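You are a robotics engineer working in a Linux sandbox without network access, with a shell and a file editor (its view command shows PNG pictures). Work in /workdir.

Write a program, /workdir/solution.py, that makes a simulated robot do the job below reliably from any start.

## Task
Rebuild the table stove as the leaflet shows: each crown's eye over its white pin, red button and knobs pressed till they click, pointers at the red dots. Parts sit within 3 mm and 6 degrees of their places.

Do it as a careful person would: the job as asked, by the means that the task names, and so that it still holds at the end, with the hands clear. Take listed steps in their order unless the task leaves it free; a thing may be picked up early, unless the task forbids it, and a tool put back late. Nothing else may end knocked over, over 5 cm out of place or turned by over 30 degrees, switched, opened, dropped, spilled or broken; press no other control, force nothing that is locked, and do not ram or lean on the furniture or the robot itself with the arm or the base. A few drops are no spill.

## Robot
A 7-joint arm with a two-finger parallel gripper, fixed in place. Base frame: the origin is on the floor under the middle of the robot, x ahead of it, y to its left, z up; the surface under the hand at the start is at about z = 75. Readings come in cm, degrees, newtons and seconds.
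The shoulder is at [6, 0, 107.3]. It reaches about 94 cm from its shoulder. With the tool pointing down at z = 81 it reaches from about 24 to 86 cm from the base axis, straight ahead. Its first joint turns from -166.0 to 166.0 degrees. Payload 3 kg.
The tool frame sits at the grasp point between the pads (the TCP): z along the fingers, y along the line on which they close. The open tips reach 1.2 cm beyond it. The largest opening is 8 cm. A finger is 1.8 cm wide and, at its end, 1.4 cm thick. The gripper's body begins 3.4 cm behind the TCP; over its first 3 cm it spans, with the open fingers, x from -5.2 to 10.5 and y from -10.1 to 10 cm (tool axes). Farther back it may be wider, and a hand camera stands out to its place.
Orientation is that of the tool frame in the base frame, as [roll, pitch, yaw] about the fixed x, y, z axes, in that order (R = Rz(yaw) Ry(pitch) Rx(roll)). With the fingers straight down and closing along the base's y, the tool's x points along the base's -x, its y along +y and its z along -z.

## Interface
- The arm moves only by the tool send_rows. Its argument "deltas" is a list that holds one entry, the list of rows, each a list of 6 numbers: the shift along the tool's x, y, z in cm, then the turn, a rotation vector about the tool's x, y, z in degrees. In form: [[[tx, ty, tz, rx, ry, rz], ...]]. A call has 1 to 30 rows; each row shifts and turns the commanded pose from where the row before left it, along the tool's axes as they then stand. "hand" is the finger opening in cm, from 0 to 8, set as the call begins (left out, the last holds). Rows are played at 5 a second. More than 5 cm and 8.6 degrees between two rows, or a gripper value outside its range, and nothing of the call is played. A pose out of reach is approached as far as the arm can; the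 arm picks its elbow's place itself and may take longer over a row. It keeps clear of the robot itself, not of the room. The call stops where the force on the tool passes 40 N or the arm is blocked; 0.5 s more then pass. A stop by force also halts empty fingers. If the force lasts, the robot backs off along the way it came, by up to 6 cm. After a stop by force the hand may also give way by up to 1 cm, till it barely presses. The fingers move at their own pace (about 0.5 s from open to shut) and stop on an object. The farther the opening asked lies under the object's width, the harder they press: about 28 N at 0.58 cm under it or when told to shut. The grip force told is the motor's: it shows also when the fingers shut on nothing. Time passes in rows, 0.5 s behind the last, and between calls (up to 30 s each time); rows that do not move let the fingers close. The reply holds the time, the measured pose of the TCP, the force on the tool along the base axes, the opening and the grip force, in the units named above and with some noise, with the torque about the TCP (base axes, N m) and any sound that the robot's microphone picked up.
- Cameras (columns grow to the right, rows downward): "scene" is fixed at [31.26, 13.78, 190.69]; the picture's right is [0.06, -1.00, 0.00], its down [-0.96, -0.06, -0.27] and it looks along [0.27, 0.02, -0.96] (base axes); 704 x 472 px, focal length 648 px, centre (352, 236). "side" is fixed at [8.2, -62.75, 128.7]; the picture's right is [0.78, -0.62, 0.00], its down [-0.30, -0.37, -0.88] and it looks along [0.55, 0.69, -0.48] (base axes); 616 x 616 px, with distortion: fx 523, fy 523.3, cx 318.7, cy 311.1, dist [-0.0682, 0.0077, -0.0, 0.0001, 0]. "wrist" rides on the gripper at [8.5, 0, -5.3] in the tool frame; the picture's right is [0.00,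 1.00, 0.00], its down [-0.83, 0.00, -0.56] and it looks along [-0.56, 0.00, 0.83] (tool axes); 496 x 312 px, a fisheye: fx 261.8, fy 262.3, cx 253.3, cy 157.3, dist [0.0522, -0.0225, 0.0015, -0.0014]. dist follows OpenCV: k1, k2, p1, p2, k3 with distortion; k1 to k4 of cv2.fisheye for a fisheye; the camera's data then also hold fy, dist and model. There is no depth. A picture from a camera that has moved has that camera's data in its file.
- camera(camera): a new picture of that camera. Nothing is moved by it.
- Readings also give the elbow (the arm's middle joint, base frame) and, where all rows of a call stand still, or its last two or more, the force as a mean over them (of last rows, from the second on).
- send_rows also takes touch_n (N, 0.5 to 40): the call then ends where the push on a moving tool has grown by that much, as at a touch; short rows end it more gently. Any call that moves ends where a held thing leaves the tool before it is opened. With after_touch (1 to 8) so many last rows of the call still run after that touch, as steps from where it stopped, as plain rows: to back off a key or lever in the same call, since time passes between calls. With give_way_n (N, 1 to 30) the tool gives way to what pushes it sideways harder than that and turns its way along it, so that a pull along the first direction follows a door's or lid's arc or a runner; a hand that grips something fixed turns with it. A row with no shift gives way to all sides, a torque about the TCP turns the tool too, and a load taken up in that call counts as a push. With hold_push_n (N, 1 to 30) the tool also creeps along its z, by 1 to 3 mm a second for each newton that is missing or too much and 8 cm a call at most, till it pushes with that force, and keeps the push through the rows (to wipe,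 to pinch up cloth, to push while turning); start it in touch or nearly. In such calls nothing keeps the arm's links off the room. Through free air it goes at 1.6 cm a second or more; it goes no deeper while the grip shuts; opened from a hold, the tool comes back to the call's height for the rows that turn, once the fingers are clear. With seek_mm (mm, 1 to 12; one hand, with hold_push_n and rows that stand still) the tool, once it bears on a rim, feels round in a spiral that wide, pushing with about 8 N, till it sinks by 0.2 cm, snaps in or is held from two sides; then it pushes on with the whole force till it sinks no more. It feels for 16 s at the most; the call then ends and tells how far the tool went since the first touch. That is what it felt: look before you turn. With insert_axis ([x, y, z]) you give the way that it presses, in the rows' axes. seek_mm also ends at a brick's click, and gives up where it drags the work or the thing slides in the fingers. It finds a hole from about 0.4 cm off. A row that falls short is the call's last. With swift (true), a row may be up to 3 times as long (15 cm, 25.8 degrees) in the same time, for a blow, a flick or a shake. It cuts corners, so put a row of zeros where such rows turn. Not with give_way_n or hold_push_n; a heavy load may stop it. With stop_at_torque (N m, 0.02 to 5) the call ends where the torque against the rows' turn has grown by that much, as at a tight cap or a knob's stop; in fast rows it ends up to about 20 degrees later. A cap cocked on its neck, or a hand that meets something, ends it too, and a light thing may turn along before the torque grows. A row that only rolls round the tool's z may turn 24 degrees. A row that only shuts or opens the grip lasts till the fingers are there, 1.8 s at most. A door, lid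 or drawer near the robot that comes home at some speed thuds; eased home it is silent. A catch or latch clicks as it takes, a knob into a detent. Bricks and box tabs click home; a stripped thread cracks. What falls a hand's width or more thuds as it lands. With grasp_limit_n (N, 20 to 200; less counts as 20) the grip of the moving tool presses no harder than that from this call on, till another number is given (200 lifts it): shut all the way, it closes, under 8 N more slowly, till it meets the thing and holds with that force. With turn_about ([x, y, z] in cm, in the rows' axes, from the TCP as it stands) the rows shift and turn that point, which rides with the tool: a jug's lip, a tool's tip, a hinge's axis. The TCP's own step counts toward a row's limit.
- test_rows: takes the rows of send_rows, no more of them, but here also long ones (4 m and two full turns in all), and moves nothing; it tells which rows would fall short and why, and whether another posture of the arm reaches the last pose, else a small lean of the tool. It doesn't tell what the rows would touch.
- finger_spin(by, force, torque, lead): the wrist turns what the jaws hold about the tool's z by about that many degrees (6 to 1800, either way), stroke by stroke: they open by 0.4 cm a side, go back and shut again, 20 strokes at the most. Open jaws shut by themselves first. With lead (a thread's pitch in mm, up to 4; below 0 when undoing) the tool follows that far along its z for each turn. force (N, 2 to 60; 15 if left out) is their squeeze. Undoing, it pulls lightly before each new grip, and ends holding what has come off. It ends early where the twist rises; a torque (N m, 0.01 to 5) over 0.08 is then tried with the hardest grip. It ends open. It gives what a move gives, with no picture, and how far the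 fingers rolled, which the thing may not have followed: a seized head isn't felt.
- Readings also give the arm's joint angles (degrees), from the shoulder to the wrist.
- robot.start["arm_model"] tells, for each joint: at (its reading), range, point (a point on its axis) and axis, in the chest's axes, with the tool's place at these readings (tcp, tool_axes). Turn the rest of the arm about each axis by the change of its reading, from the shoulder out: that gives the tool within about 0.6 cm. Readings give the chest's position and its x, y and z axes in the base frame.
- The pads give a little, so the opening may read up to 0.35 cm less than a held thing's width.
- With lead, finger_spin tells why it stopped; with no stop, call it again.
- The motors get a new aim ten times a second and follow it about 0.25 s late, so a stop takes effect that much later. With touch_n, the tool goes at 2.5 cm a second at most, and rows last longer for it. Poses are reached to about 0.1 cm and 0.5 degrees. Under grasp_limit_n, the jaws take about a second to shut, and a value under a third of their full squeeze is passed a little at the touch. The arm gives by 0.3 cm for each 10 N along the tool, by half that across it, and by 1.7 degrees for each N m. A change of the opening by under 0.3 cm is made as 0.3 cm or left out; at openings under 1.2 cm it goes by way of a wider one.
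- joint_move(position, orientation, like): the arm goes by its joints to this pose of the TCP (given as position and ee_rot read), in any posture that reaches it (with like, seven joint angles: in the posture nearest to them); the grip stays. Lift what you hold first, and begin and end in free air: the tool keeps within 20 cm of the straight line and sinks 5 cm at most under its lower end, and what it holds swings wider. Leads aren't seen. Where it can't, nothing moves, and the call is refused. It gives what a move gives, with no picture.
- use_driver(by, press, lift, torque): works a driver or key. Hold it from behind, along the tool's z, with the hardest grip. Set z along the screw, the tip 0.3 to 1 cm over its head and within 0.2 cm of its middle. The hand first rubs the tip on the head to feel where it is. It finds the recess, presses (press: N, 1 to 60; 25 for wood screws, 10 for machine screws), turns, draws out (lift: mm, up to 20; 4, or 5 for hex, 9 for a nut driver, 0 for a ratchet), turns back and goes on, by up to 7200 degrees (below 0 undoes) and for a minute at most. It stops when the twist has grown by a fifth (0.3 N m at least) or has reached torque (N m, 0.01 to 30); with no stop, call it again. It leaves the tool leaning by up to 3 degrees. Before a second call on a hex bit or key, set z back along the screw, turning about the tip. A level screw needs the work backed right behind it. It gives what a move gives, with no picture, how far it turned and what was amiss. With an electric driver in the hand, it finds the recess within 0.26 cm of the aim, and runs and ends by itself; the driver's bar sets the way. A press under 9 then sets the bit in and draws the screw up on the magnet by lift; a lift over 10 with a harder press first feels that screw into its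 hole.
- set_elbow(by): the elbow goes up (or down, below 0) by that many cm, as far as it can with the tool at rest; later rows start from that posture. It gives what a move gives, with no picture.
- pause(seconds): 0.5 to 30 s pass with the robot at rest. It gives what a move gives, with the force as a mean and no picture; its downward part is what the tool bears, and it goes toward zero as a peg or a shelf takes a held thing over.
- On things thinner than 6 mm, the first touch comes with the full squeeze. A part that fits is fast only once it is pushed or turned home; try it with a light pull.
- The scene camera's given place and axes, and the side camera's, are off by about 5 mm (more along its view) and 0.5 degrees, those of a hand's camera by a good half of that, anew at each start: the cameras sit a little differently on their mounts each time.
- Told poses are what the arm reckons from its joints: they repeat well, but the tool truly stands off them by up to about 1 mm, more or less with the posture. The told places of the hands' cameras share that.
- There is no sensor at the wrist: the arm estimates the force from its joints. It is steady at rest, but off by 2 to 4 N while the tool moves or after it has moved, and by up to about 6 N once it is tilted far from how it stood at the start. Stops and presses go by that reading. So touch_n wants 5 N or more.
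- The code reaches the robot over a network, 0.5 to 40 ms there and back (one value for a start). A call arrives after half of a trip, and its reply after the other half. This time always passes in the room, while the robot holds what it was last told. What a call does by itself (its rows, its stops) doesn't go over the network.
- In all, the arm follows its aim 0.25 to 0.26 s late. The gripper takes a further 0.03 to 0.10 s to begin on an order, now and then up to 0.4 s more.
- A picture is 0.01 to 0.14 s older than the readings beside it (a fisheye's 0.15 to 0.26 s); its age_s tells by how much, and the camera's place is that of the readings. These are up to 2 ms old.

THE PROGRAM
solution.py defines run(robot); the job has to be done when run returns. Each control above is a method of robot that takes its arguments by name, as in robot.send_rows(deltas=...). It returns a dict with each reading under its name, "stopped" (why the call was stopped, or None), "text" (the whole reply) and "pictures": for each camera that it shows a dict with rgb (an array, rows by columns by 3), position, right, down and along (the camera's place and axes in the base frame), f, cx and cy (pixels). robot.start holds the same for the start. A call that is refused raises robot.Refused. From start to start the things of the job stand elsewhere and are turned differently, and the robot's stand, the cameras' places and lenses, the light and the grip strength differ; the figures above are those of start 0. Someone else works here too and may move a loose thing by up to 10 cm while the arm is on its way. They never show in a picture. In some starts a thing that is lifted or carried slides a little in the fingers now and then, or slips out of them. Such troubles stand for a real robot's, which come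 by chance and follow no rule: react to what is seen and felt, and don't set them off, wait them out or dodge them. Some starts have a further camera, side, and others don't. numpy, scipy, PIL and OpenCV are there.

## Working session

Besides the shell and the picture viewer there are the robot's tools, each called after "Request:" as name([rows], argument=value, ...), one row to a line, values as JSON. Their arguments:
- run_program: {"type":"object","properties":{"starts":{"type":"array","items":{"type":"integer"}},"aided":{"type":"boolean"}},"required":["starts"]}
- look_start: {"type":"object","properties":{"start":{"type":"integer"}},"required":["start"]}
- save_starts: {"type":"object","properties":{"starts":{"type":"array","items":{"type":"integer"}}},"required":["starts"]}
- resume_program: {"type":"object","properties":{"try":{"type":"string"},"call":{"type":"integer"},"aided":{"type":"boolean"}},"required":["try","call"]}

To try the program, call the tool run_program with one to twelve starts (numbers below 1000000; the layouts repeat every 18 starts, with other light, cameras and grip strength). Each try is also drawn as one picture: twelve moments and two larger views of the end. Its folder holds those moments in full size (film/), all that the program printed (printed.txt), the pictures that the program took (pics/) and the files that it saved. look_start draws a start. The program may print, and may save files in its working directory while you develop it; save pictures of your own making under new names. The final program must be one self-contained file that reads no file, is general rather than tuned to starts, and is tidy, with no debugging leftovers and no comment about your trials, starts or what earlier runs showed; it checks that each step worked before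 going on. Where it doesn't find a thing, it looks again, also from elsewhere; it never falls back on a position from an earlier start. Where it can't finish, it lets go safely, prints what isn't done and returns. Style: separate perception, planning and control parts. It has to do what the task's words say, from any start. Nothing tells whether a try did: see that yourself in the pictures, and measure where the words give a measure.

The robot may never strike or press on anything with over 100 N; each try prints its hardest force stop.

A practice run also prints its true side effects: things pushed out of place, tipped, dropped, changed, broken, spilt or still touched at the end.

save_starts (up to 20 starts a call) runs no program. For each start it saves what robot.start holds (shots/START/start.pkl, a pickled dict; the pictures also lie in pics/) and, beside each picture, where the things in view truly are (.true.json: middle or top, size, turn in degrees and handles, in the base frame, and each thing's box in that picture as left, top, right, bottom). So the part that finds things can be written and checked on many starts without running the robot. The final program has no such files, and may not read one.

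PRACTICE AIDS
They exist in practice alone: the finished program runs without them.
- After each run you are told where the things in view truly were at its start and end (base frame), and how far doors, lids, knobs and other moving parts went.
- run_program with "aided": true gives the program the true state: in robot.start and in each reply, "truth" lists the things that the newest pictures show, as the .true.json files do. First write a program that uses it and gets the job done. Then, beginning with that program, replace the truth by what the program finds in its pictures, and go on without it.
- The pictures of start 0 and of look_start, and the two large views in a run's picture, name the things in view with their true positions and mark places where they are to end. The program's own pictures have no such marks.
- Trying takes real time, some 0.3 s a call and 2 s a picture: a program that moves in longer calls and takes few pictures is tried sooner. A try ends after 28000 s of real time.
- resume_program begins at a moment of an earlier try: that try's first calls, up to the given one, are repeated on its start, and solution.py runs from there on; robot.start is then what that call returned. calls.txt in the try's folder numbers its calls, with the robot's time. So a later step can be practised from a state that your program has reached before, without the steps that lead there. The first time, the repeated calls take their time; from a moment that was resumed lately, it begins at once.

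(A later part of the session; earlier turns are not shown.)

```bash
cd /workdir && cat src/e_planning.py
```

```text
# ============================================================================
# Planning: postures, clearances, viewpoints, grasps and paths
# ============================================================================

DOWN = pose(rotation=np.diag([-1.0, 1.0, -1.0]))
UPPER_ARM, FOREARM, FOREARM_KINK = 32.66, 39.28, 12.1
WRIST_BACK, WRIST_ASIDE, WRIST_RADIUS = 20.7, 8.8, 6.5
ROLL_LIMITS = (-209, 119)
TRAVEL_MARGIN = 1.5
ROW_SHIFT, ROW_TURN = 4.0, 8.0
CARRY_SHIFT, DESCENT_SHIFT = 2.5, 1.2  # shorter rows with a part in the hand, and on the way down


def penalty(value, limit, easy):
    """Nothing on the easy side, rising to 1 at the limit, and endless beyond it."""
    share = (value - easy) / (limit - easy)
    return math.inf if share > 1 else max(share, 0.0) ** 2


def lean_and_heading(tool):
    """Split the tool's orientation into a lean from the vertical and the heading of its camera."""
    axis = np.cross(-UP, tool[:3, 2])
    lean = unit(axis) * math.radians(angle_between(-UP, tool[:3, 2]))
    return lean, yaw_of(twist(np.r_[0, 0, 0, -lean]) @ tool @ DOWN)


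class Posture:
    """The arm with its elbow up and the tool at a given pose."""

    def __init__(self, shoulder, tool):
        axis = tool[:3, 2]
        flange = tool[:3, 3] - WRIST_BACK * axis
        outward = unit((flange - shoulder) * [1, 1, 0])
        aside = outward
        for _ in range(4):
            self.wrist = flange - WRIST_ASIDE * aside
            line = self.wrist - shoulder
            self.reach = np.linalg.norm(line)
            cosine = (self.reach ** 2 + FOREARM ** 2 - UPPER_ARM ** 2) / (2 * self.reach * FOREARM)
            pitch = math.asin(line[2] / self.reach) - math.acos(min(cosine, 1.0)) - math.radians(FOREARM_KINK)
            forearm = unit(line * [1, 1, 0]) * math.cos(pitch) + UP * math.sin(pitch)
            aside = unit(forearm - axis * (forearm @ axis))
        self.bend = angle_between(forearm, axis)
        self.swivel = angle_between(aside, outward - axis * (outward @ axis))
        roll = math.degrees(math.atan2(aside @ tool[:3, 1], -aside @ tool[:3, 0]))
        self.roll = wrap(roll - np.mean(ROLL_LIMITS)) + np.mean(ROLL_LIMITS)
        self.bearing = math.degrees(math.atan2(outward[1], outward[0]))
        self.cost = (penalty(self.reach, 70.7, 68.0) + penalty(self.reach, 28, 36)
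                     + penalty(self.bend, 14, 30) + penalty(self.swivel, 60, 25)
                     + penalty(self.roll, ROLL_LIMITS[0] + 10, ROLL_LIMITS[0] + 35)
                     + penalty(self.roll, ROLL_LIMITS[1] - 10, ROLL_LIMITS[1] - 35))


class Room:
    """What the hand has to keep clear of."""

    FENCE = Model([Box((-90, -25, -5), (-61, 60, 90)), Box((61, -25, -5), (90, 60, 90)),
                   Box((-90, 36, -5), (90, 60, 90))])

    def __init__(self, workplace, shoulder, *without):
        self.shoulder, self.board, self.stove = shoulder, workplace.board, workplace.stove
        self.bulky = [(TABLE, np.eye(4)), (STOVE_BODY, self.stove), (BOARD, self.board),
                      (self.FENCE, self.board), (LEAFLET, workplace.leaflet)]
        things = [carry(T, cloud_of(model, 0.7 if model is STOVE_BODY else 0.35))
                  for model, T in workplace.bodies(*without)]
        self.things = np.vstack(things)
        self.top = self.things[:, 2].max()
        self.clouds = [*things, carry(workplace.leaflet, cloud_of(LEAFLET, 1.0))]
        self.extents = [(cloud.min(0), cloud.max(0)) for cloud in self.clouds]

    @staticmethod
    def cells(points):
        return tuple(np.clip(np.round(points[:, :2]).astype(int) + 120, 0, 240).T)

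    def relief(self):
        """For each square centimetre, the height of the tallest thing near it."""
        heights = np.full((241, 241), TABLE_LEVEL + 3.5, np.float32)
        np.maximum.at(heights, self.cells(self.things), self.things[:, 2])
        return cv2.dilate(heights, np.ones((7, 7)))

    def rise_needed(self, points):
        """How far the points have to go up to pass over what is under them."""
        return (self.relief[self.cells(points)] + TRAVEL_MARGIN - points[:, 2]).max()

    def clearances(self, model, T):
        """Distances, up to 1.5 cm, between a model at pose T and each thing near it."""
        points = carry(T, cloud_of(model, 3.0))
        found = [body.distance(carry(inverse(B), points), 1.5).min() for body, B in self.bulky]
        low, high, back = points.min(0) - 1.5, points.max(0) + 1.5, inverse(T)
        for cloud, (least, most) in zip(self.clouds, self.extents):
            if (least < high).all() and (most > low).all():
                near = cloud[((cloud > low) & (cloud < high)).all(1)]
                found.append(model.distance(carry(back, near), 1.5).min(initial=1.5))
        return found

    def arm_clearances(self, tool):
        wrist = Posture(self.shoulder, tool).wrist[None]
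        return [*self.clearances(PALM, tool),
                *(body.distance(carry(inverse(B), wrist), 9)[0] - WRIST_RADIUS for body, B in self.bulky)]

    def is_free(self, tool, opening, margin):
        return min(self.arm_clearances(tool) + self.clearances(fingers(round(opening, 1)), tool)) > margin

    def cost(self, tool, opening, least=0.1):
        """Grows as the hand gets near things; the fingers may come as near as `least`."""
        cost = sum(penalty(c, 0.25, 1.2) for c in self.arm_clearances(tool))
        if cost < math.inf:
            cost += sum(penalty(c, least, 0.7) for c in self.clearances(fingers(round(opening, 1)), tool)) / 2
        return cost


def backed_off(tool, distance):
    """The tool drawn back as steeply as it can without moving across its fingers."""
    across = tool[:3, 1]
    return pose(unit(UP - across * across[2]) * distance) @ tool


def viewpoints(room, mount, point, distance, tilts, heading):
    """Tool poses from which the wrist camera looks at a point from different sides, one for each tilt."""
    stove_back = inverse(room.stove)
    around = carry(stove_back, point + 2.0 * np.array([q[:3, 0] for q in QUARTERS]))
    aim = inverse(pose(carry(mount, (0, -1.0, distance))))
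    chosen = []
    for wanted in tilts:
        options = []
        for azimuth, tilt in itertools.product(range(0, 360, 15), {wanted, wanted + 12, wanted + 24, wanted - 12}):
            tool = pose(point) @ turn("z", azimuth) @ turn("y", -tilt) @ DOWN @ aim
            apart = min([abs(wrap(azimuth - other)) for other, _ in chosen], default=180)
            cost = (Posture(room.shoulder, tool).cost + abs(tilt - wanted) / 20
                    + 3 * penalty(apart, 0, 90) + abs(wrap(azimuth - heading)) / 400)
            if cost < math.inf:
                cost += 4 * STOVE_BODY.hides(around, carry(stove_back @ tool, mount[:3, 3])).mean()
                options.append((cost, azimuth, tool))
        for _, azimuth, tool in sorted(options, key=lambda option: option[0]):
            if room.is_free(tool, 8.0, 1.4):
                chosen.append((azimuth, tool))
                heading = azimuth
                break
    return [tool for _, tool in chosen]


class Grasp(NamedTuple):
    """The tool's pose in a part's frame, as the fingers close and once the part hangs in them."""
    take: np.ndarray
    hold: np.ndarray
    width: float
    opening: float
    cost: float


class Plan(NamedTuple):
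    """A grasp, and the one of a part's twin poses that it is meant for."""
    grasp: Grasp
    source: np.ndarray


def pinch(frame, tip, tilt, width, gap_each_side, cost=0.0):
    """Pads that close along the frame's y on its z axis, the middle of their tips at height `tip`."""
    tool = frame @ shift(z=tip) @ turn("y", tilt) @ DOWN @ shift(z=-1.2)
    return Grasp(tool, tool, width, width + 2 * gap_each_side, cost + (tilt / 30) ** 2)


def ring_grasps():
    """Pinches on the sloping wall; once lifted, the wall lies flat against the pads."""
    for flip, (lean, tip, cost) in itertools.product((0, 180), ((15, 0.8, 0.0), (7, 0.72, 0.3), (0, 0.7, 0.6))):
        take = shift(0, -5.55, tip) @ turn("x", lean) @ turn("z", flip) @ DOWN @ shift(z=-1.2)
        hold = shift(0, -5.89, 1.86) @ turn("x", 29) @ turn("z", flip) @ DOWN
        yield Grasp(take, hold, 0.15, 2.2, cost)


def support_grasps():
    """Pinches on the corner of a post and its arm, best with the camera over the support."""
    for flip, tilt in itertools.product((0, 180), range(-36, 37, 6)):
        corner = QUARTERS[0] @ shift(6.55 + 0.015 * tilt * (1 if flip else -1)) @ turn("z", flip)
        yield pinch(corner, 2.75 + abs(tilt) / 80, tilt, 0.68, 0.7, 1.0 if flip else 0.0)


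def crown_grasps(kind):
    """Pinches across the crown, clear of its eye and best with the eye in the camera's sight."""
    eye = Model(kind.model.solids[1:]).skin(0.3)
    for angle, tilt in itertools.product(range(0, 360, 5), range(-36, 37, 4)):
        grasp = pinch(turn("z", angle), 1.15, tilt, 2 * kind.radius, 0.4, 0.3 * (0 < angle < 180))
        clearance = fingers(grasp.width).distance(carry(inverse(grasp.take), eye), 1.0).min()
        if clearance > 0.15:
            yield grasp._replace(cost=grasp.cost + penalty(clearance, 0.15, 0.7))


def lid_grasps(kind):
    return (pinch(np.eye(4), 0.78, tilt, 2 * kind.radius, 0.5) for tilt in range(-28, 29, 4))


def knob_grasps():
    """Pinches on the bar: across it or, failing that, along it."""
    for angle, tilt in itertools.product(range(0, 360, 90), range(-30, 31, 6)):
        across = angle % 180 == 90
        yield pinch(turn("z", angle), 1.55, tilt, 1.2 if across else 3.4, 0.6, 0.0 if across else 2.0)


def button_grasps():
    """Pinches across the button; the slanted ones also take it when it lies on its side."""
    return (pinch(np.eye(4), 0.5 + abs(tilt) / 120, tilt, 1.8, 0.6) for tilt in range(-48, 49, 6))


def rim_grasps(kind):
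    """Pinches across a small part from any side, for one that has tumbled; the nearer its top the better."""
    core = kind.core.skin(0.35)
    heights = core[np.hypot(*core[:, :2].T) > kind.radius - 0.03, 2]
    waist = shift(z=(heights.min() + heights.max()) / 2)
    angles = range(0, 360, 10) if kind.marks else [0]
    for angle, tilt in itertools.product(angles, range(-180, 180, 6)):
        for aside, depth in ((0, 0.6), (0, 0.3), (0.45, 0.35), (-0.45, 0.35), (0.65, 0.2), (-0.65, 0.2)):
            tool = waist @ turn("z", angle) @ turn("y", tilt) @ DOWN @ shift(aside, 0, depth - 1.2)
            yield Grasp(tool, tool, 2 * kind.radius, 2 * kind.radius + 1.0, 4 + abs(tilt) / 6 + 2 * abs(aside) - depth)


def with_sidesteps(grasps):
    """The grasps, and the same with the pads moved sideways to get past something close by."""
    return [g._replace(take=g.take @ shift(x), hold=g.hold @ shift(x), cost=g.cost + 3 * abs(x))
            for g in grasps for x in (0, -0.35, 0.35)]


GRASPS = {RING: list(ring_grasps()), SUPPORT: list(support_grasps()),
          KNOB: with_sidesteps(knob_grasps()), BUTTON: with_sidesteps(button_grasps()),
          **{kind: list(crown_grasps(kind)) for kind in (LARGE_CROWN, SMALL_CROWN)},
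          **{kind: with_sidesteps(lid_grasps(kind)) for kind in (LARGE_LID, SMALL_LID)}}


def twins(kind, T):
    """The poses in which a part looks as it does at T."""
    return [T @ turn("z", angle) for angle in range(0, 360, kind.period or 10)]


def nearest_twin(kind, T, other):
    return min(twins(kind, T), key=lambda twin: gap(twin, other)[1])


def release_opening(grasp):
    return max(grasp.width + 0.9, 1.3)


def easiest(room, poses, grip, opening, bound=math.inf, least=0.1):
    """The cost of the easiest of a part's poses for a hand at `grip`, and that pose."""
    options = sorted(((Posture(room.shoulder, T @ grip).cost, T) for T in poses), key=lambda option: option[0])
    best = None
    for cost, T in options:
        if cost >= bound:
            break
        cost += room.cost(T @ grip, opening, least)
        if cost < bound:
            above = backed_off(T @ grip, 4.0)
            cost += room.cost(above, opening) + Posture(room.shoulder, above).cost
        if cost < bound:
            bound, best = cost, T
    return (math.inf, None) if best is None else (bound, best)


def plan_release(room, kind, targets, grasp, bound=math.inf):
    """The easiest of the target poses to let a part go in, and its cost."""
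    least = -0.45 if kind is RING else 0.05
    return easiest(room, targets, grasp.hold, release_opening(grasp), bound, least)


def plan_grasp(room, part, targets=None, shunned=(), least=0.1):
    """The easiest way to take a part and, if there are target poses, to bring it to one of them."""
    kind, bound, best = part.kind, math.inf, None
    tumbled = targets is None and not kind.wide and lean_of(part.pose) > 25
    sources = np.array(twins(kind, part.pose))
    for grasp in sorted([*GRASPS[kind], *(rim_grasps(kind) if tumbled else ())], key=lambda g: g.cost):
        if grasp.cost >= bound:
            break
        tools = sources @ grasp.take
        handy = (tools[:, 2, 2] < -0.5) & (np.abs(tools[:, 2, 1]) < (0.2 if tumbled else 0.7))
        poses = [T for T, tool in zip(sources[handy], tools[handy])
                 if not any(distance < 2 and angle < 12 for distance, angle in (gap(tool, s) for s in shunned))]
        cost, source = easiest(room, poses, grasp.take, grasp.opening, bound - grasp.cost, least)
        if source is not None and targets is not None:
            cost += plan_release(room, kind, targets, grasp, bound - grasp.cost - cost)[0]
        if cost < math.inf:
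            bound, best = grasp.cost + cost, Plan(grasp, source)
    return best


def free_spots(workplace, room, part):
    """Level, empty places in easy reach where a part can be set down, the nearest first."""
    rim = (part.kind.radius + 2) * np.array([T[:3, 0] for T in QUARTERS])
    taken, spots = np.vstack([room.things[::7], workplace.reserved]), []
    for spot in workplace.spots(3.0):
        levels, on_board = workplace.ground(spot + rim), carry(inverse(workplace.board), spot)
        if (np.ptp(levels) < 0.1 and 40 < np.linalg.norm((spot - room.shoulder)[:2]) < 68
                and -30 < on_board[1] < 10 and abs(on_board[0]) < 45):
            space = distance_to(taken, spot) - part.kind.radius
            if space > 3:
                crowding = 4 * max(0.0, 10 - space)
                spots.append((crowding + np.linalg.norm(spot - part.middle), shift(*spot[:2], levels[0])))
    return [spot for _, spot in sorted(spots, key=lambda entry: entry[0])]


def plan_set_down(room, kind, grasp, spots):
    """The pose over one of the spots in which a held part is let go, as low and upright as can be."""
    ways = itertools.product(range(0, 121, 10), (0.0, 0.5, 2.0))
    for lean, drop in sorted(ways, key=lambda way: way[0] + 15 * way[1]):
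        leans = [twist(np.r_[0, 0, 0, grasp.hold[:3, 1] * math.radians(angle)]) for angle in (lean, -lean)]
        tipped = min(leans, key=lambda T: (T @ grasp.hold)[2, 2]) @ pose(-kind.middle)
        raised = shift(z=drop - carry(tipped, kind.cloud)[:, 2].min()) @ tipped
        for spot in spots:
            _, resting = plan_release(room, kind, [spot @ turn("z", yaw) @ raised for yaw in range(0, 360, 15)], grasp)
            if resting is not None:
                return resting
    return None


def anchorage(workplace, home):
    """A support's pose beside the stove, facing a cloth's home, with its rear posts hooked on the board's edge."""
    back = inverse(workplace.board)
    side = np.sign(carry(back, home)[0])
    stove_end = (side * carry(back @ workplace.stove, cloud_of(STOVE_BODY, 3.0))[:, 0]).max()
    x = side * min(stove_end + 11.5, BOARD_HALF[0] - 8)
    return workplace.board @ shift(x, 3.9 - BOARD_HALF[1], -BOARD_HEIGHT / 2) @ turn("x", 7)


def lane_between(workplace, start, end):
    """The points of the table that a cloth sweeps on its way."""
    line = np.linspace(start, end, 30)
    return np.array([spot for spot in workplace.spots(2.0) if distance_to(line, spot) < 10.5])


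def plan_pinch(board, support, cloth):
    """Where to pinch a cloth that trails from an anchored support."""
    back = inverse(board)
    (x, y, _), centre = carry(back, cloth).T, carry(back, support)
    beyond = min(centre[1] + SUPPORT.radius + 6, np.percentile(y, 65))
    return board @ shift(np.median(x[np.abs(y - beyond) < 2]), beyond, 1.2) @ turn("z", 90) @ DOWN


def reaching_out(room, point, heading):
    """The tool at a point with its camera on the far side, leaning outwards no more than it must."""
    for lean in range(0, 61, 6):
        tool = pose(point) @ turn("z", heading) @ turn("y", lean) @ DOWN
        if Posture(room.shoulder, tool).cost + room.cost(tool, 4.0, -1) < math.inf:
            return tool
    return None


def plan_cloth_release(room, start, home):
    """The tool's pose, on the way from a start to a cloth's home, that is nearest to that home."""
    for x, y, _ in np.linspace(home + 1.5 * unit(home - start), start, 40):
        bearing = math.degrees(math.atan2(y - room.shoulder[1], x - room.shoulder[0]))
        if (tool := reaching_out(room, (x, y, TABLE_LEVEL + 4.5), bearing + 180)) is not None:
            return tool
    return None


def rake_stroke(workplace, cloth, home):
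    """The poses of a support that pushes a cloth home, two posts ahead and dipped to the ground."""
    way = (home - cloth.mean(0)) * [1, 1, 0]
    along = (cloth - home) @ unit(way)
    facing = turn("z", math.degrees(math.atan2(way[1], way[0]))) @ turn("y", 7)
    poses = []
    for front in np.arange(np.percentile(along, 2) - 3, 0, 0.7):
        T = pose(home + unit(way) * (front - 5.3)) @ facing
        points = carry(T, SUPPORT.cloud)
        ground = np.max([workplace.ground(points + unit(way) * ahead) for ahead in (-1, 0, 1)], axis=0)
        poses.append(shift(z=0.25 + (ground - points[:, 2]).max()) @ T)
        if np.maximum(along, front + 5).mean() > 0:
            break
    return poses


def straight(start, goal, step=ROW_SHIFT, step_turn=ROW_TURN):
    """Poses along a straight line, one for each row."""
    distance, angle = gap(start, goal)
    count = max(1, math.ceil(distance / step - 0.05), math.ceil(angle / step_turn - 0.05))
    return [blend(start, goal, (k + 1) / count) for k in range(count)]


def sweep(shoulder, start, roll, goal, step=ROW_SHIFT):
    """Poses from start to goal that turn the hand the way round that its last joint allows."""
    (lean0, heading0), (lean1, heading1) = lean_and_heading(start), lean_and_heading(goal)
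    first, last = Posture(shoulder, start), Posture(shoulder, goal)
    wanted = wrap(last.bearing - first.bearing) - (last.roll - roll)
    swing = wanted + wrap(heading1 - heading0 - wanted)
    angle = abs(swing) + math.degrees(np.linalg.norm(lean1 - lean0))
    count = max(1, math.ceil(gap(start, goal)[0] / step), math.ceil(angle / ROW_TURN))
    return [twist(np.r_[start[:3, 3] + s * (goal[:3, 3] - start[:3, 3]), lean0 + s * (lean1 - lean0)])
            @ turn("z", heading0 + s * swing) @ DOWN for s in np.arange(1, count + 1) / count]


def through(poses, step):
    """Poses along straight lines from each of the given ones to the next."""
    return [T for A, B in zip(poses, poses[1:]) for T in straight(A, B, step)]


def route(room, start, roll, goal, opening, load=None):
    """Legs that rise, cross over what is in the way and come down to the goal; None if there is no way.

    `load` holds the points of a held part in the tool's frame.  The empty hand crosses above
    everything; a part is carried slowly and no higher than it needs to be.
    """
    points = np.vstack([cloud_of(PALM, 3.0), cloud_of(fingers(round(opening, 1)), 3.0), *([] if load is None else [load])])
    step = ROW_SHIFT if load is None else CARRY_SHIFT
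    direct, hub = [start, *sweep(room.shoulder, start, roll, goal, 0.9 * step)], carry(room.board, (0, -10, 0))
    bulge = np.sqrt(np.abs(np.sin(np.linspace(0, np.pi, len(direct)))))
    for extra, detour in itertools.product((0, 8), (0, 0.25, 0.5, 0.9)):
        path = [shift(*(detour * share * (hub - T[:3, 3])[:2])) @ T for T, share in zip(direct, bulge)]
        levels = np.array([T[2, 3] + room.rise_needed(carry(T, points)) for T in path])
        if load is None:
            levels = np.maximum(levels, [room.top + TRAVEL_MARGIN - (points @ T[2, :3]).min() for T in path])
        levels = np.minimum(np.maximum.accumulate(levels), np.maximum.accumulate(levels[::-1])[::-1])
        levels = maximum_filter1d(levels, 3) + extra
        path = [shift(z=max(0.0, level - T[2, 3])) @ T for T, level in zip(path, levels)]
        if all(27 < Posture(room.shoulder, T).reach < 71.2 and room.is_free(T, opening, 0.8) for T in path[1:-1]):
            legs = [straight(start, path[0], step), through(path, step), straight(path[-1], goal, DESCENT_SHIFT)]
            return [leg for leg, begin in zip(legs, (start, path[0], path[-1])) if max(gap(begin, leg[-1])) > 0.3]
    return None


def drawn_in(bearing, roll=0.0):
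    """A pose high and near to the robot, clear of everything on the table."""
    return turn("z", bearing) @ shift(44, 0, 112) @ turn("z", -roll) @ DOWN
```

```bash
cd /workdir && cat src/f_control.py src/0_head.py src/a_geometry.py
```

```text
# ============================================================================
# Control: moving, touching and gripping
# ============================================================================

TOUCH_FORCE, SEEK_FORCE, TEAR_FORCE, PRESS_FORCE = 6.0, 10.0, 24.0, 30.0
CLEAR_LEVEL = TABLE_LEVEL + 23
GIVE = 0.035  # cm by which the arm yields for each newton along the tool


class Setback(Exception):
    """A step did not go as planned."""


class Arm:
    def __init__(self, robot):
        self.robot, self.state = robot, robot.start
        chest = pose(robot.start["chest position"], np.array(robot.start["chest axes"]).T)
        self.shoulder = carry(chest, robot.start["arm_model"]["point"][1])
        self.opening, self.clicks = robot.start["grip_width"], 0

    @property
    def pose(self):
        return pose(self.state["position"], Rotation.from_euler("xyz", self.state["ee_rot"], degrees=True).as_matrix())

    @property
    def roll(self):
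        return self.state["joint angles"][6]

    @property
    def elbow_drift(self):
        return abs(self.state["joint angles"][2])

    @property
    def heading(self):
        return lean_and_heading(self.pose)[1]

    @property
    def width(self):
        return self.state["grip_width"]

    @property
    def empty(self):
        """Whether the fingers have met."""
        return self.width < 0.05

    def play(self, poses, **options):
        """Go through the poses, a row for each; False if the robot stopped on the way."""
        self.opening = options.get("hand", self.opening)
        steps = [untwist(inverse(A) @ B) for A, B in zip([self.pose, *poses], poses)]
        rows = [[*map(float, step[:3]), *map(math.degrees, step[3:])] for step in steps]
        for first in range(0, len(rows), 30):
            self.state = self.robot.send_rows(deltas=[rows[first:first + 30]], **options)
            self.clicks += any(word in str(self.state.get("heard")) for word in ("snap", "click"))
            if self.state["stopped"]:
                return False
        return True

    def follow(self, poses, **options):
        """Go through poses in free air."""
        if not self.play(poses, **options):
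            raise Setback(f"the arm was stopped ({self.state['stopped']})")
        distance, angle = gap(self.pose, poses[-1])
        if distance > 1.0 or angle > 4:
            raise Setback("the arm fell short of its goal")

    def settle(self, goal, step=2.0):
        """Go to a pose in free air as exactly as the arm can."""
        self.follow(straight(self.pose, goal, step))
        distance, angle = gap(self.pose, goal)
        if distance > 0.06 or angle > 0.3:
            self.follow([goal])

    def rise_to(self, level):
        """Go straight up as far towards a level as the arm gets."""
        if self.pose[2, 3] < level - 0.5:
            self.play(straight(self.pose, shift(z=level - self.pose[2, 3]) @ self.pose, CARRY_SHIFT))

    def draw_in(self, bearing):
        """Go by the joints to a pose near the robot, with the elbow straight over the arm."""
        roll = float(np.clip(self.roll, *np.add(ROLL_LIMITS, (30, -30))))
        goal = drawn_in(bearing, roll)
        self.rise_to(CLEAR_LEVEL)
        self.state = self.robot.joint_move(
            position=goal[:3, 3].tolist(), like=[bearing, -30, 0, 142, 0, 68, roll],
            orientation=Rotation.from_matrix(goal[:3, :3]).as_euler("xyz", degrees=True).tolist())
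        if gap(self.pose, goal)[0] > 3:
            raise Setback("the arm could not be drawn in")

    def rest(self):
        """Stand still; returns the mean force on the tool."""
        self.play([self.pose] * 3)
        return np.array(self.state.get("mean force", self.state["force"]))

    def grip(self, opening):
        if opening != self.opening:
            self.play([self.pose] * 4, hand=float(opening))

    def feel(self, way, step, force=TOUCH_FORCE):
        """Move by the vector `way` until something is touched; True if it was."""
        start = self.pose
        return not self.play(straight(start, pose(way) @ start, step), touch_n=force)

    def seek(self, direction):
        """Bear on a rim and feel round in a small spiral till the held part sinks in."""
        axis = self.pose[:3, :3].T @ direction
        self.play([self.pose] * 3, hold_push_n=SEEK_FORCE, seek_mm=3.0, insert_axis=axis.tolist())

    def press_until_click(self, direction, idle):
        """Push harder step by step till a click is heard or the force allowed is reached."""
        for _ in range(12):
            if self.clicks or (idle - self.state["force"]) @ direction > PRESS_FORCE:
                break
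            self.play([pose(direction * 0.08 * k) @ self.pose for k in (1, 2)])

    def ease(self, direction, idle):
        """Take the push along a direction off the tool."""
        push = (idle - self.state["force"]) @ direction
        if push > 4:
            self.play([pose(-direction * GIVE * (push - 3)) @ self.pose])


class Cameras:
    def __init__(self, robot, arm):
        self.robot, self.arm = robot, arm
        self.mount = inverse(arm.pose) @ View(robot.start["pictures"]["wrist"]).told
        self.corrections = {}

    def view(self, name):
        return View(self.robot.camera(camera=name)["pictures"][name], self.corrections.get(name))

    def wrist(self):
        """A wrist picture taken at rest, with the fingers masked out."""
        self.arm.rest()
        return self.view("wrist").behind([(finger_shadow(self.arm.width), self.arm.pose)])
"""Rebuild the table stove in the leaflet's order.

The things are found by fitting edge models to the pictures of the scene camera
and the wrist camera.  Each part is taken with a grasp that also suits its seat,
measured in the hand, seated by touch and checked by sight.
"""

import collections
import copy
import functools
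import itertools
import math
from typing import NamedTuple

import cv2
import numpy as np
from numpy.lib.stride_tricks import sliding_window_view
from scipy.ndimage import maximum_filter1d
from scipy.spatial.transform import Rotation
# ============================================================================
# Geometry: rigid poses and solids (lengths in cm, poses as 4 x 4 matrices)
# ============================================================================

UP = np.array([0.0, 0.0, 1.0])


def pose(position=(0, 0, 0), rotation=None):
    T = np.eye(4)
    T[:3, 3] = position
    if rotation is not None:
        T[:3, :3] = rotation
    return T


def shift(x=0.0, y=0.0, z=0.0):
    return pose((x, y, z))


def turn(axis, degrees):
    """Rotation about the coordinate axis "x", "y" or "z"."""
    c, s = math.cos(math.radians(degrees)), math.sin(math.radians(degrees))
    i, j = {"x": (1, 2), "y": (2, 0), "z": (0, 1)}[axis]
    T = np.eye(4)
    T[i, i], T[i, j], T[j, i], T[j, j] = c, -s, s, c
    return T


def twist(vector):
    """Pose from a shift and a rotation vector in radians."""
    return pose(vector[:3], Rotation.from_rotvec(vector[3:]).as_matrix())


def untwist(T):
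    return np.r_[T[:3, 3], Rotation.from_matrix(T[:3, :3]).as_rotvec()]


def rigid(T):
    """The pose without the rounding errors that long products gather."""
    return twist(untwist(T))


def inverse(T):
    return pose(-T[:3, :3].T @ T[:3, 3], T[:3, :3].T)


def carry(T, points):
    return np.asarray(points) @ T[:3, :3].T + T[:3, 3]


def unit(v):
    return v / (np.linalg.norm(v, axis=-1, keepdims=True) + 1e-12)


def gap(A, B):
    """Distance (cm) and angle (degrees) between two poses."""
    d = untwist(inverse(A) @ B)
    return np.linalg.norm(d[:3]), math.degrees(np.linalg.norm(d[3:]))


def angle_between(a, b):
    return math.degrees(math.acos(np.clip(unit(a) @ unit(b), -1, 1)))


def lean_of(T):
    return angle_between(T[:3, 2], UP)


def yaw_of(T):
    return math.degrees(math.atan2(T[1, 0] - T[0, 1], T[0, 0] + T[1, 1]))


def wrap(degrees, period=360.0):
    return (degrees + period / 2) % period - period / 2


def blend(A, B, share):
    return A @ twist(untwist(inverse(A) @ B) * share)


def spread(length, step):
    """Evenly spaced shares of an interval, about one step apart."""
    n = max(1, int(length / step + 0.6))
    return (np.arange(n) + 0.5) / n


class Solid:
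    """A piece of a model, placed by `frame`.

    `tone` tells whether its outline is darker (-1) or lighter (+1) than what
    lies behind it (0: either); `trust` weighs its edges in a fit.  `edges`
    gives rows of point, tangent, outward direction and an outline flag.
    """

    def __init__(self, frame, tone, trust):
        self.frame = np.eye(4) if frame is None else frame
        self.back = inverse(self.frame)
        self.tone, self.trust = tone, trust

    def moved(self, T):
        solid = copy.copy(self)
        solid.frame, solid.back = T @ self.frame, inverse(T @ self.frame)
        return solid


class Lathe(Solid):
    """A turned solid; its (radius, height) profile runs counter-clockwise."""

    def __init__(self, profile, frame=None, tone=0, trust=1.0, creases=()):
        super().__init__(frame, tone, trust)
        self.start = np.array(profile, float)
        self.run = np.roll(self.start, -1, axis=0) - self.start
        self.normal = unit(self.run[:, ::-1] * [1, -1])
        self.creases = creases
        low, high = self.start[:, 1].min(), self.start[:, 1].max()
        self.middle = np.array([0, 0, (low + high) / 2])
        self.bound = math.hypot(self.start[:, 0].max(), (high - low) / 2)

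    def edges(self, eye, step):
        rows = []
        for k, (r, z) in enumerate(self.start):
            if r > 0:
                rows.append(self._rim(k, r, z, eye, step))
            if abs(self.run[k, 1]) > 1e-6 and r + self.run[k, 0] / 2 > 0:
                rows.append(self._limbs(k, eye, step))
        return np.vstack(rows)

    def _rim(self, k, r, z, eye, step):
        a = 2 * np.pi * spread(max(2 * np.pi * r, 10 * step), step)
        radial = np.c_[np.cos(a), np.sin(a), 0 * a]
        point = radial * r + UP * z
        n0, n1 = (radial * n[0] + UP * n[1] for n in (self.normal[k - 1], self.normal[k]))
        front0, front1 = (np.sum(n * (eye - point), axis=1) > 0 for n in (n0, n1))
        outline = front0 != front1
        keep = outline | (front0 & front1 & (k in self.creases))
        along = np.c_[-radial[:, 1], radial[:, 0], 0 * a]
        return np.c_[point, along, unit(n0 + n1), outline][keep]

    def _limbs(self, k, eye, step):
        (r, z), (nr, nz) = self.start[k], self.normal[k]
        cosine = (nr * r + nz * (z - eye[2])) / (nr * math.hypot(*eye[:2]) + 1e-9)
        length = np.linalg.norm(self.run[k])
        if abs(cosine) >= 1 or nr < 0 or length < step / 2:
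            return np.empty((0, 10))
        rows, share = [], spread(length, step)[:, None]
        for side in (-1, 1):
            a = math.atan2(eye[1], eye[0]) + side * math.acos(cosine)
            radial = np.array([math.cos(a), math.sin(a), 0])
            run = radial * self.run[k, 0] + UP * self.run[k, 1]
            rest = np.r_[unit(run), radial * nr + UP * nz, 1]
            rows.append(np.c_[radial * r + UP * z + share * run, np.tile(rest, (len(share), 1))])
        return np.vstack(rows)

    def hides(self, points, eye):
        """Which points the solid hides from the eye."""
        p, d = points[:, :, None], (eye - points)[:, :, None]
        (r0, z0), (dr, dz) = self.start.T, self.run.T
        dz = np.where(np.abs(dz) < 1e-4, 1e-4, dz)
        a, b = r0 + dr / dz * (p[:, 2] - z0), dr / dz * d[:, 2]
        qa = d[:, 0] ** 2 + d[:, 1] ** 2 - b * b
        qb = p[:, 0] * d[:, 0] + p[:, 1] * d[:, 1] - a * b
        square = qb * qb - qa * (p[:, 0] ** 2 + p[:, 1] ** 2 - a * a)
        root = np.sqrt(np.maximum(square, 0))
        hit = np.zeros(len(points), bool)
        for sign in (-1, 1):
            t = (sign * root - qb) / (qa + 1e-12)
            share = (p[:, 2] + t * d[:, 2] - z0) / dz
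            hit |= ((square > 0) & (t > 0) & (t < 1) & (share >= 0) & (share <= 1)).any(axis=1)
        return hit

    def distance(self, points):
        """Signed distance of points from the surface."""
        q = np.c_[np.hypot(points[:, 0], points[:, 1]), points[:, 2]][:, None] - self.start
        share = np.clip((q * self.run).sum(2) / (self.run ** 2).sum(1), 0, 1)
        far = np.linalg.norm(q - share[:, :, None] * self.run, axis=2)
        far[:, self.start[:, 0] + self.run[:, 0] / 2 <= 0] = np.inf
        rise = q[:, :, 1] / np.where(self.run[:, 1] == 0, 1e-12, self.run[:, 1])
        crossings = ((rise >= 0) & (rise < 1) & (q[:, :, 0] < rise * self.run[:, 0])).sum(1)
        return far.min(1) * np.where(crossings % 2, -1, 1)

    def skin(self, step):
        """Points spread over the surface."""
        rows = []
        for start, run in zip(self.start, self.run):
            count = math.ceil(np.linalg.norm(run) / step)
            for r, z in start + np.arange(count)[:, None] / count * run:
                a = 2 * np.pi * spread(2 * np.pi * r + step, step)
                rows.append(np.c_[r * np.cos(a), r * np.sin(a), z + 0 * a])
        return np.vstack(rows)


class Box(Solid):
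    """A box between two corners of its frame."""

    def __init__(self, low, high, frame=None, tone=0, trust=1.0, creases=False):
        super().__init__(frame, tone, trust)
        self.middle = (np.array(high, float) + low) / 2
        self.half = np.abs(np.array(high, float) - low) / 2
        self.bound = np.linalg.norm(self.half)
        self.creases = creases

    def edges(self, eye, step):
        rows, axes = [np.empty((0, 10))], np.eye(3)
        for k, si, sj in itertools.product(range(3), (-1, 1), (-1, 1)):
            i, j = (k + 1) % 3, (k + 2) % 3
            out = si * axes[i] + sj * axes[j]
            centre = self.middle + out * self.half
            front_i, front_j = si * (eye - centre)[i] > 0, sj * (eye - centre)[j] > 0
            outline = front_i != front_j
            if (outline or (front_i and self.creases)) and self.half[k] > step / 4:
                offset = (2 * spread(2 * self.half[k], step) - 1)[:, None] * self.half[k]
                rest = np.r_[axes[k], unit(out), outline]
                rows.append(np.c_[centre + offset * axes[k], np.tile(rest, (len(offset), 1))])
        return np.vstack(rows)

    def hides(self, points, eye):
        d = eye - points
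        d[np.abs(d) < 1e-9] = 1e-9
        t0, t1 = (self.middle - self.half - points) / d, (self.middle + self.half - points) / d
        enter, leave = np.minimum(t0, t1).max(1), np.maximum(t0, t1).min(1)
        return (enter < leave) & (leave > 0) & (enter < 1)

    def distance(self, points):
        q = np.abs(points - self.middle) - self.half

    def skin(self, step):
        ticks = [np.linspace(-1, 1, math.ceil(2 * h / step) + 1) for h in self.half]
        grid = np.stack(np.meshgrid(*ticks), -1).reshape(-1, 3)
        return self.middle + grid[np.abs(grid).max(1) > 0.999] * self.half


def disc(radius, low, high, **look):
    return Lathe([(0, low), (radius, low), (radius, high), (0, high)], **look)


def tube(inner, outer, low, high, **look):
    return Lathe([(inner, low), (outer, low), (outer, high), (inner, high)], **look)


class Model:
    """Solids that move as one."""

    def __init__(self, solids):
        self.solids = solids
        self.centres = np.array([carry(s.frame, s.middle) for s in solids])
        self.bounds = np.array([s.bound for s in solids])
        self.bound = (np.linalg.norm(self.centres, axis=1) + self.bounds).max()

    def edges(self, eye, step):
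        """Edge samples facing the eye: point, tangent, outward, tone, trust."""
        rows = []
        for s in self.solids:
            if s.trust > 0:
                e, R = s.edges(carry(s.back, eye), step), s.frame[:3, :3]
                rows.append(np.c_[carry(s.frame, e[:, :3]), e[:, 3:6] @ R.T, e[:, 6:9] @ R.T,
                                  e[:, 9] * s.tone, s.trust * (0.5 + 0.5 * e[:, 9])])
        return np.vstack(rows)

    def hides(self, points, eye):
        hidden = np.zeros(len(points), bool)
        rays, offsets = unit(points - eye), self.centres - eye
        aside = (offsets ** 2).sum(1) - (rays @ offsets.T) ** 2
        for s, near in zip(self.solids, (aside < self.bounds ** 2).T):
            near = near & ~hidden
            if near.any():
                hidden[near] = s.hides(carry(s.back, points[near]), carry(s.back, eye))
        return hidden

    def distance(self, points, limit):
        """Distance of each point from the model, up to a limit."""
        least = np.full(len(points), float(limit))
        for s, centre in zip(self.solids, self.centres):
            near = ((points - centre) ** 2).sum(1) < (s.bound + limit) ** 2
            if near.any():
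                least[near] = np.minimum(least[near], s.distance(carry(s.back, points[near])))
        return least

    def skin(self, step):
        return np.vstack([carry(s.frame, s.skin(step)) for s in self.solids])


@functools.cache
def cloud_of(model, step):
    return model.skin(step)
```

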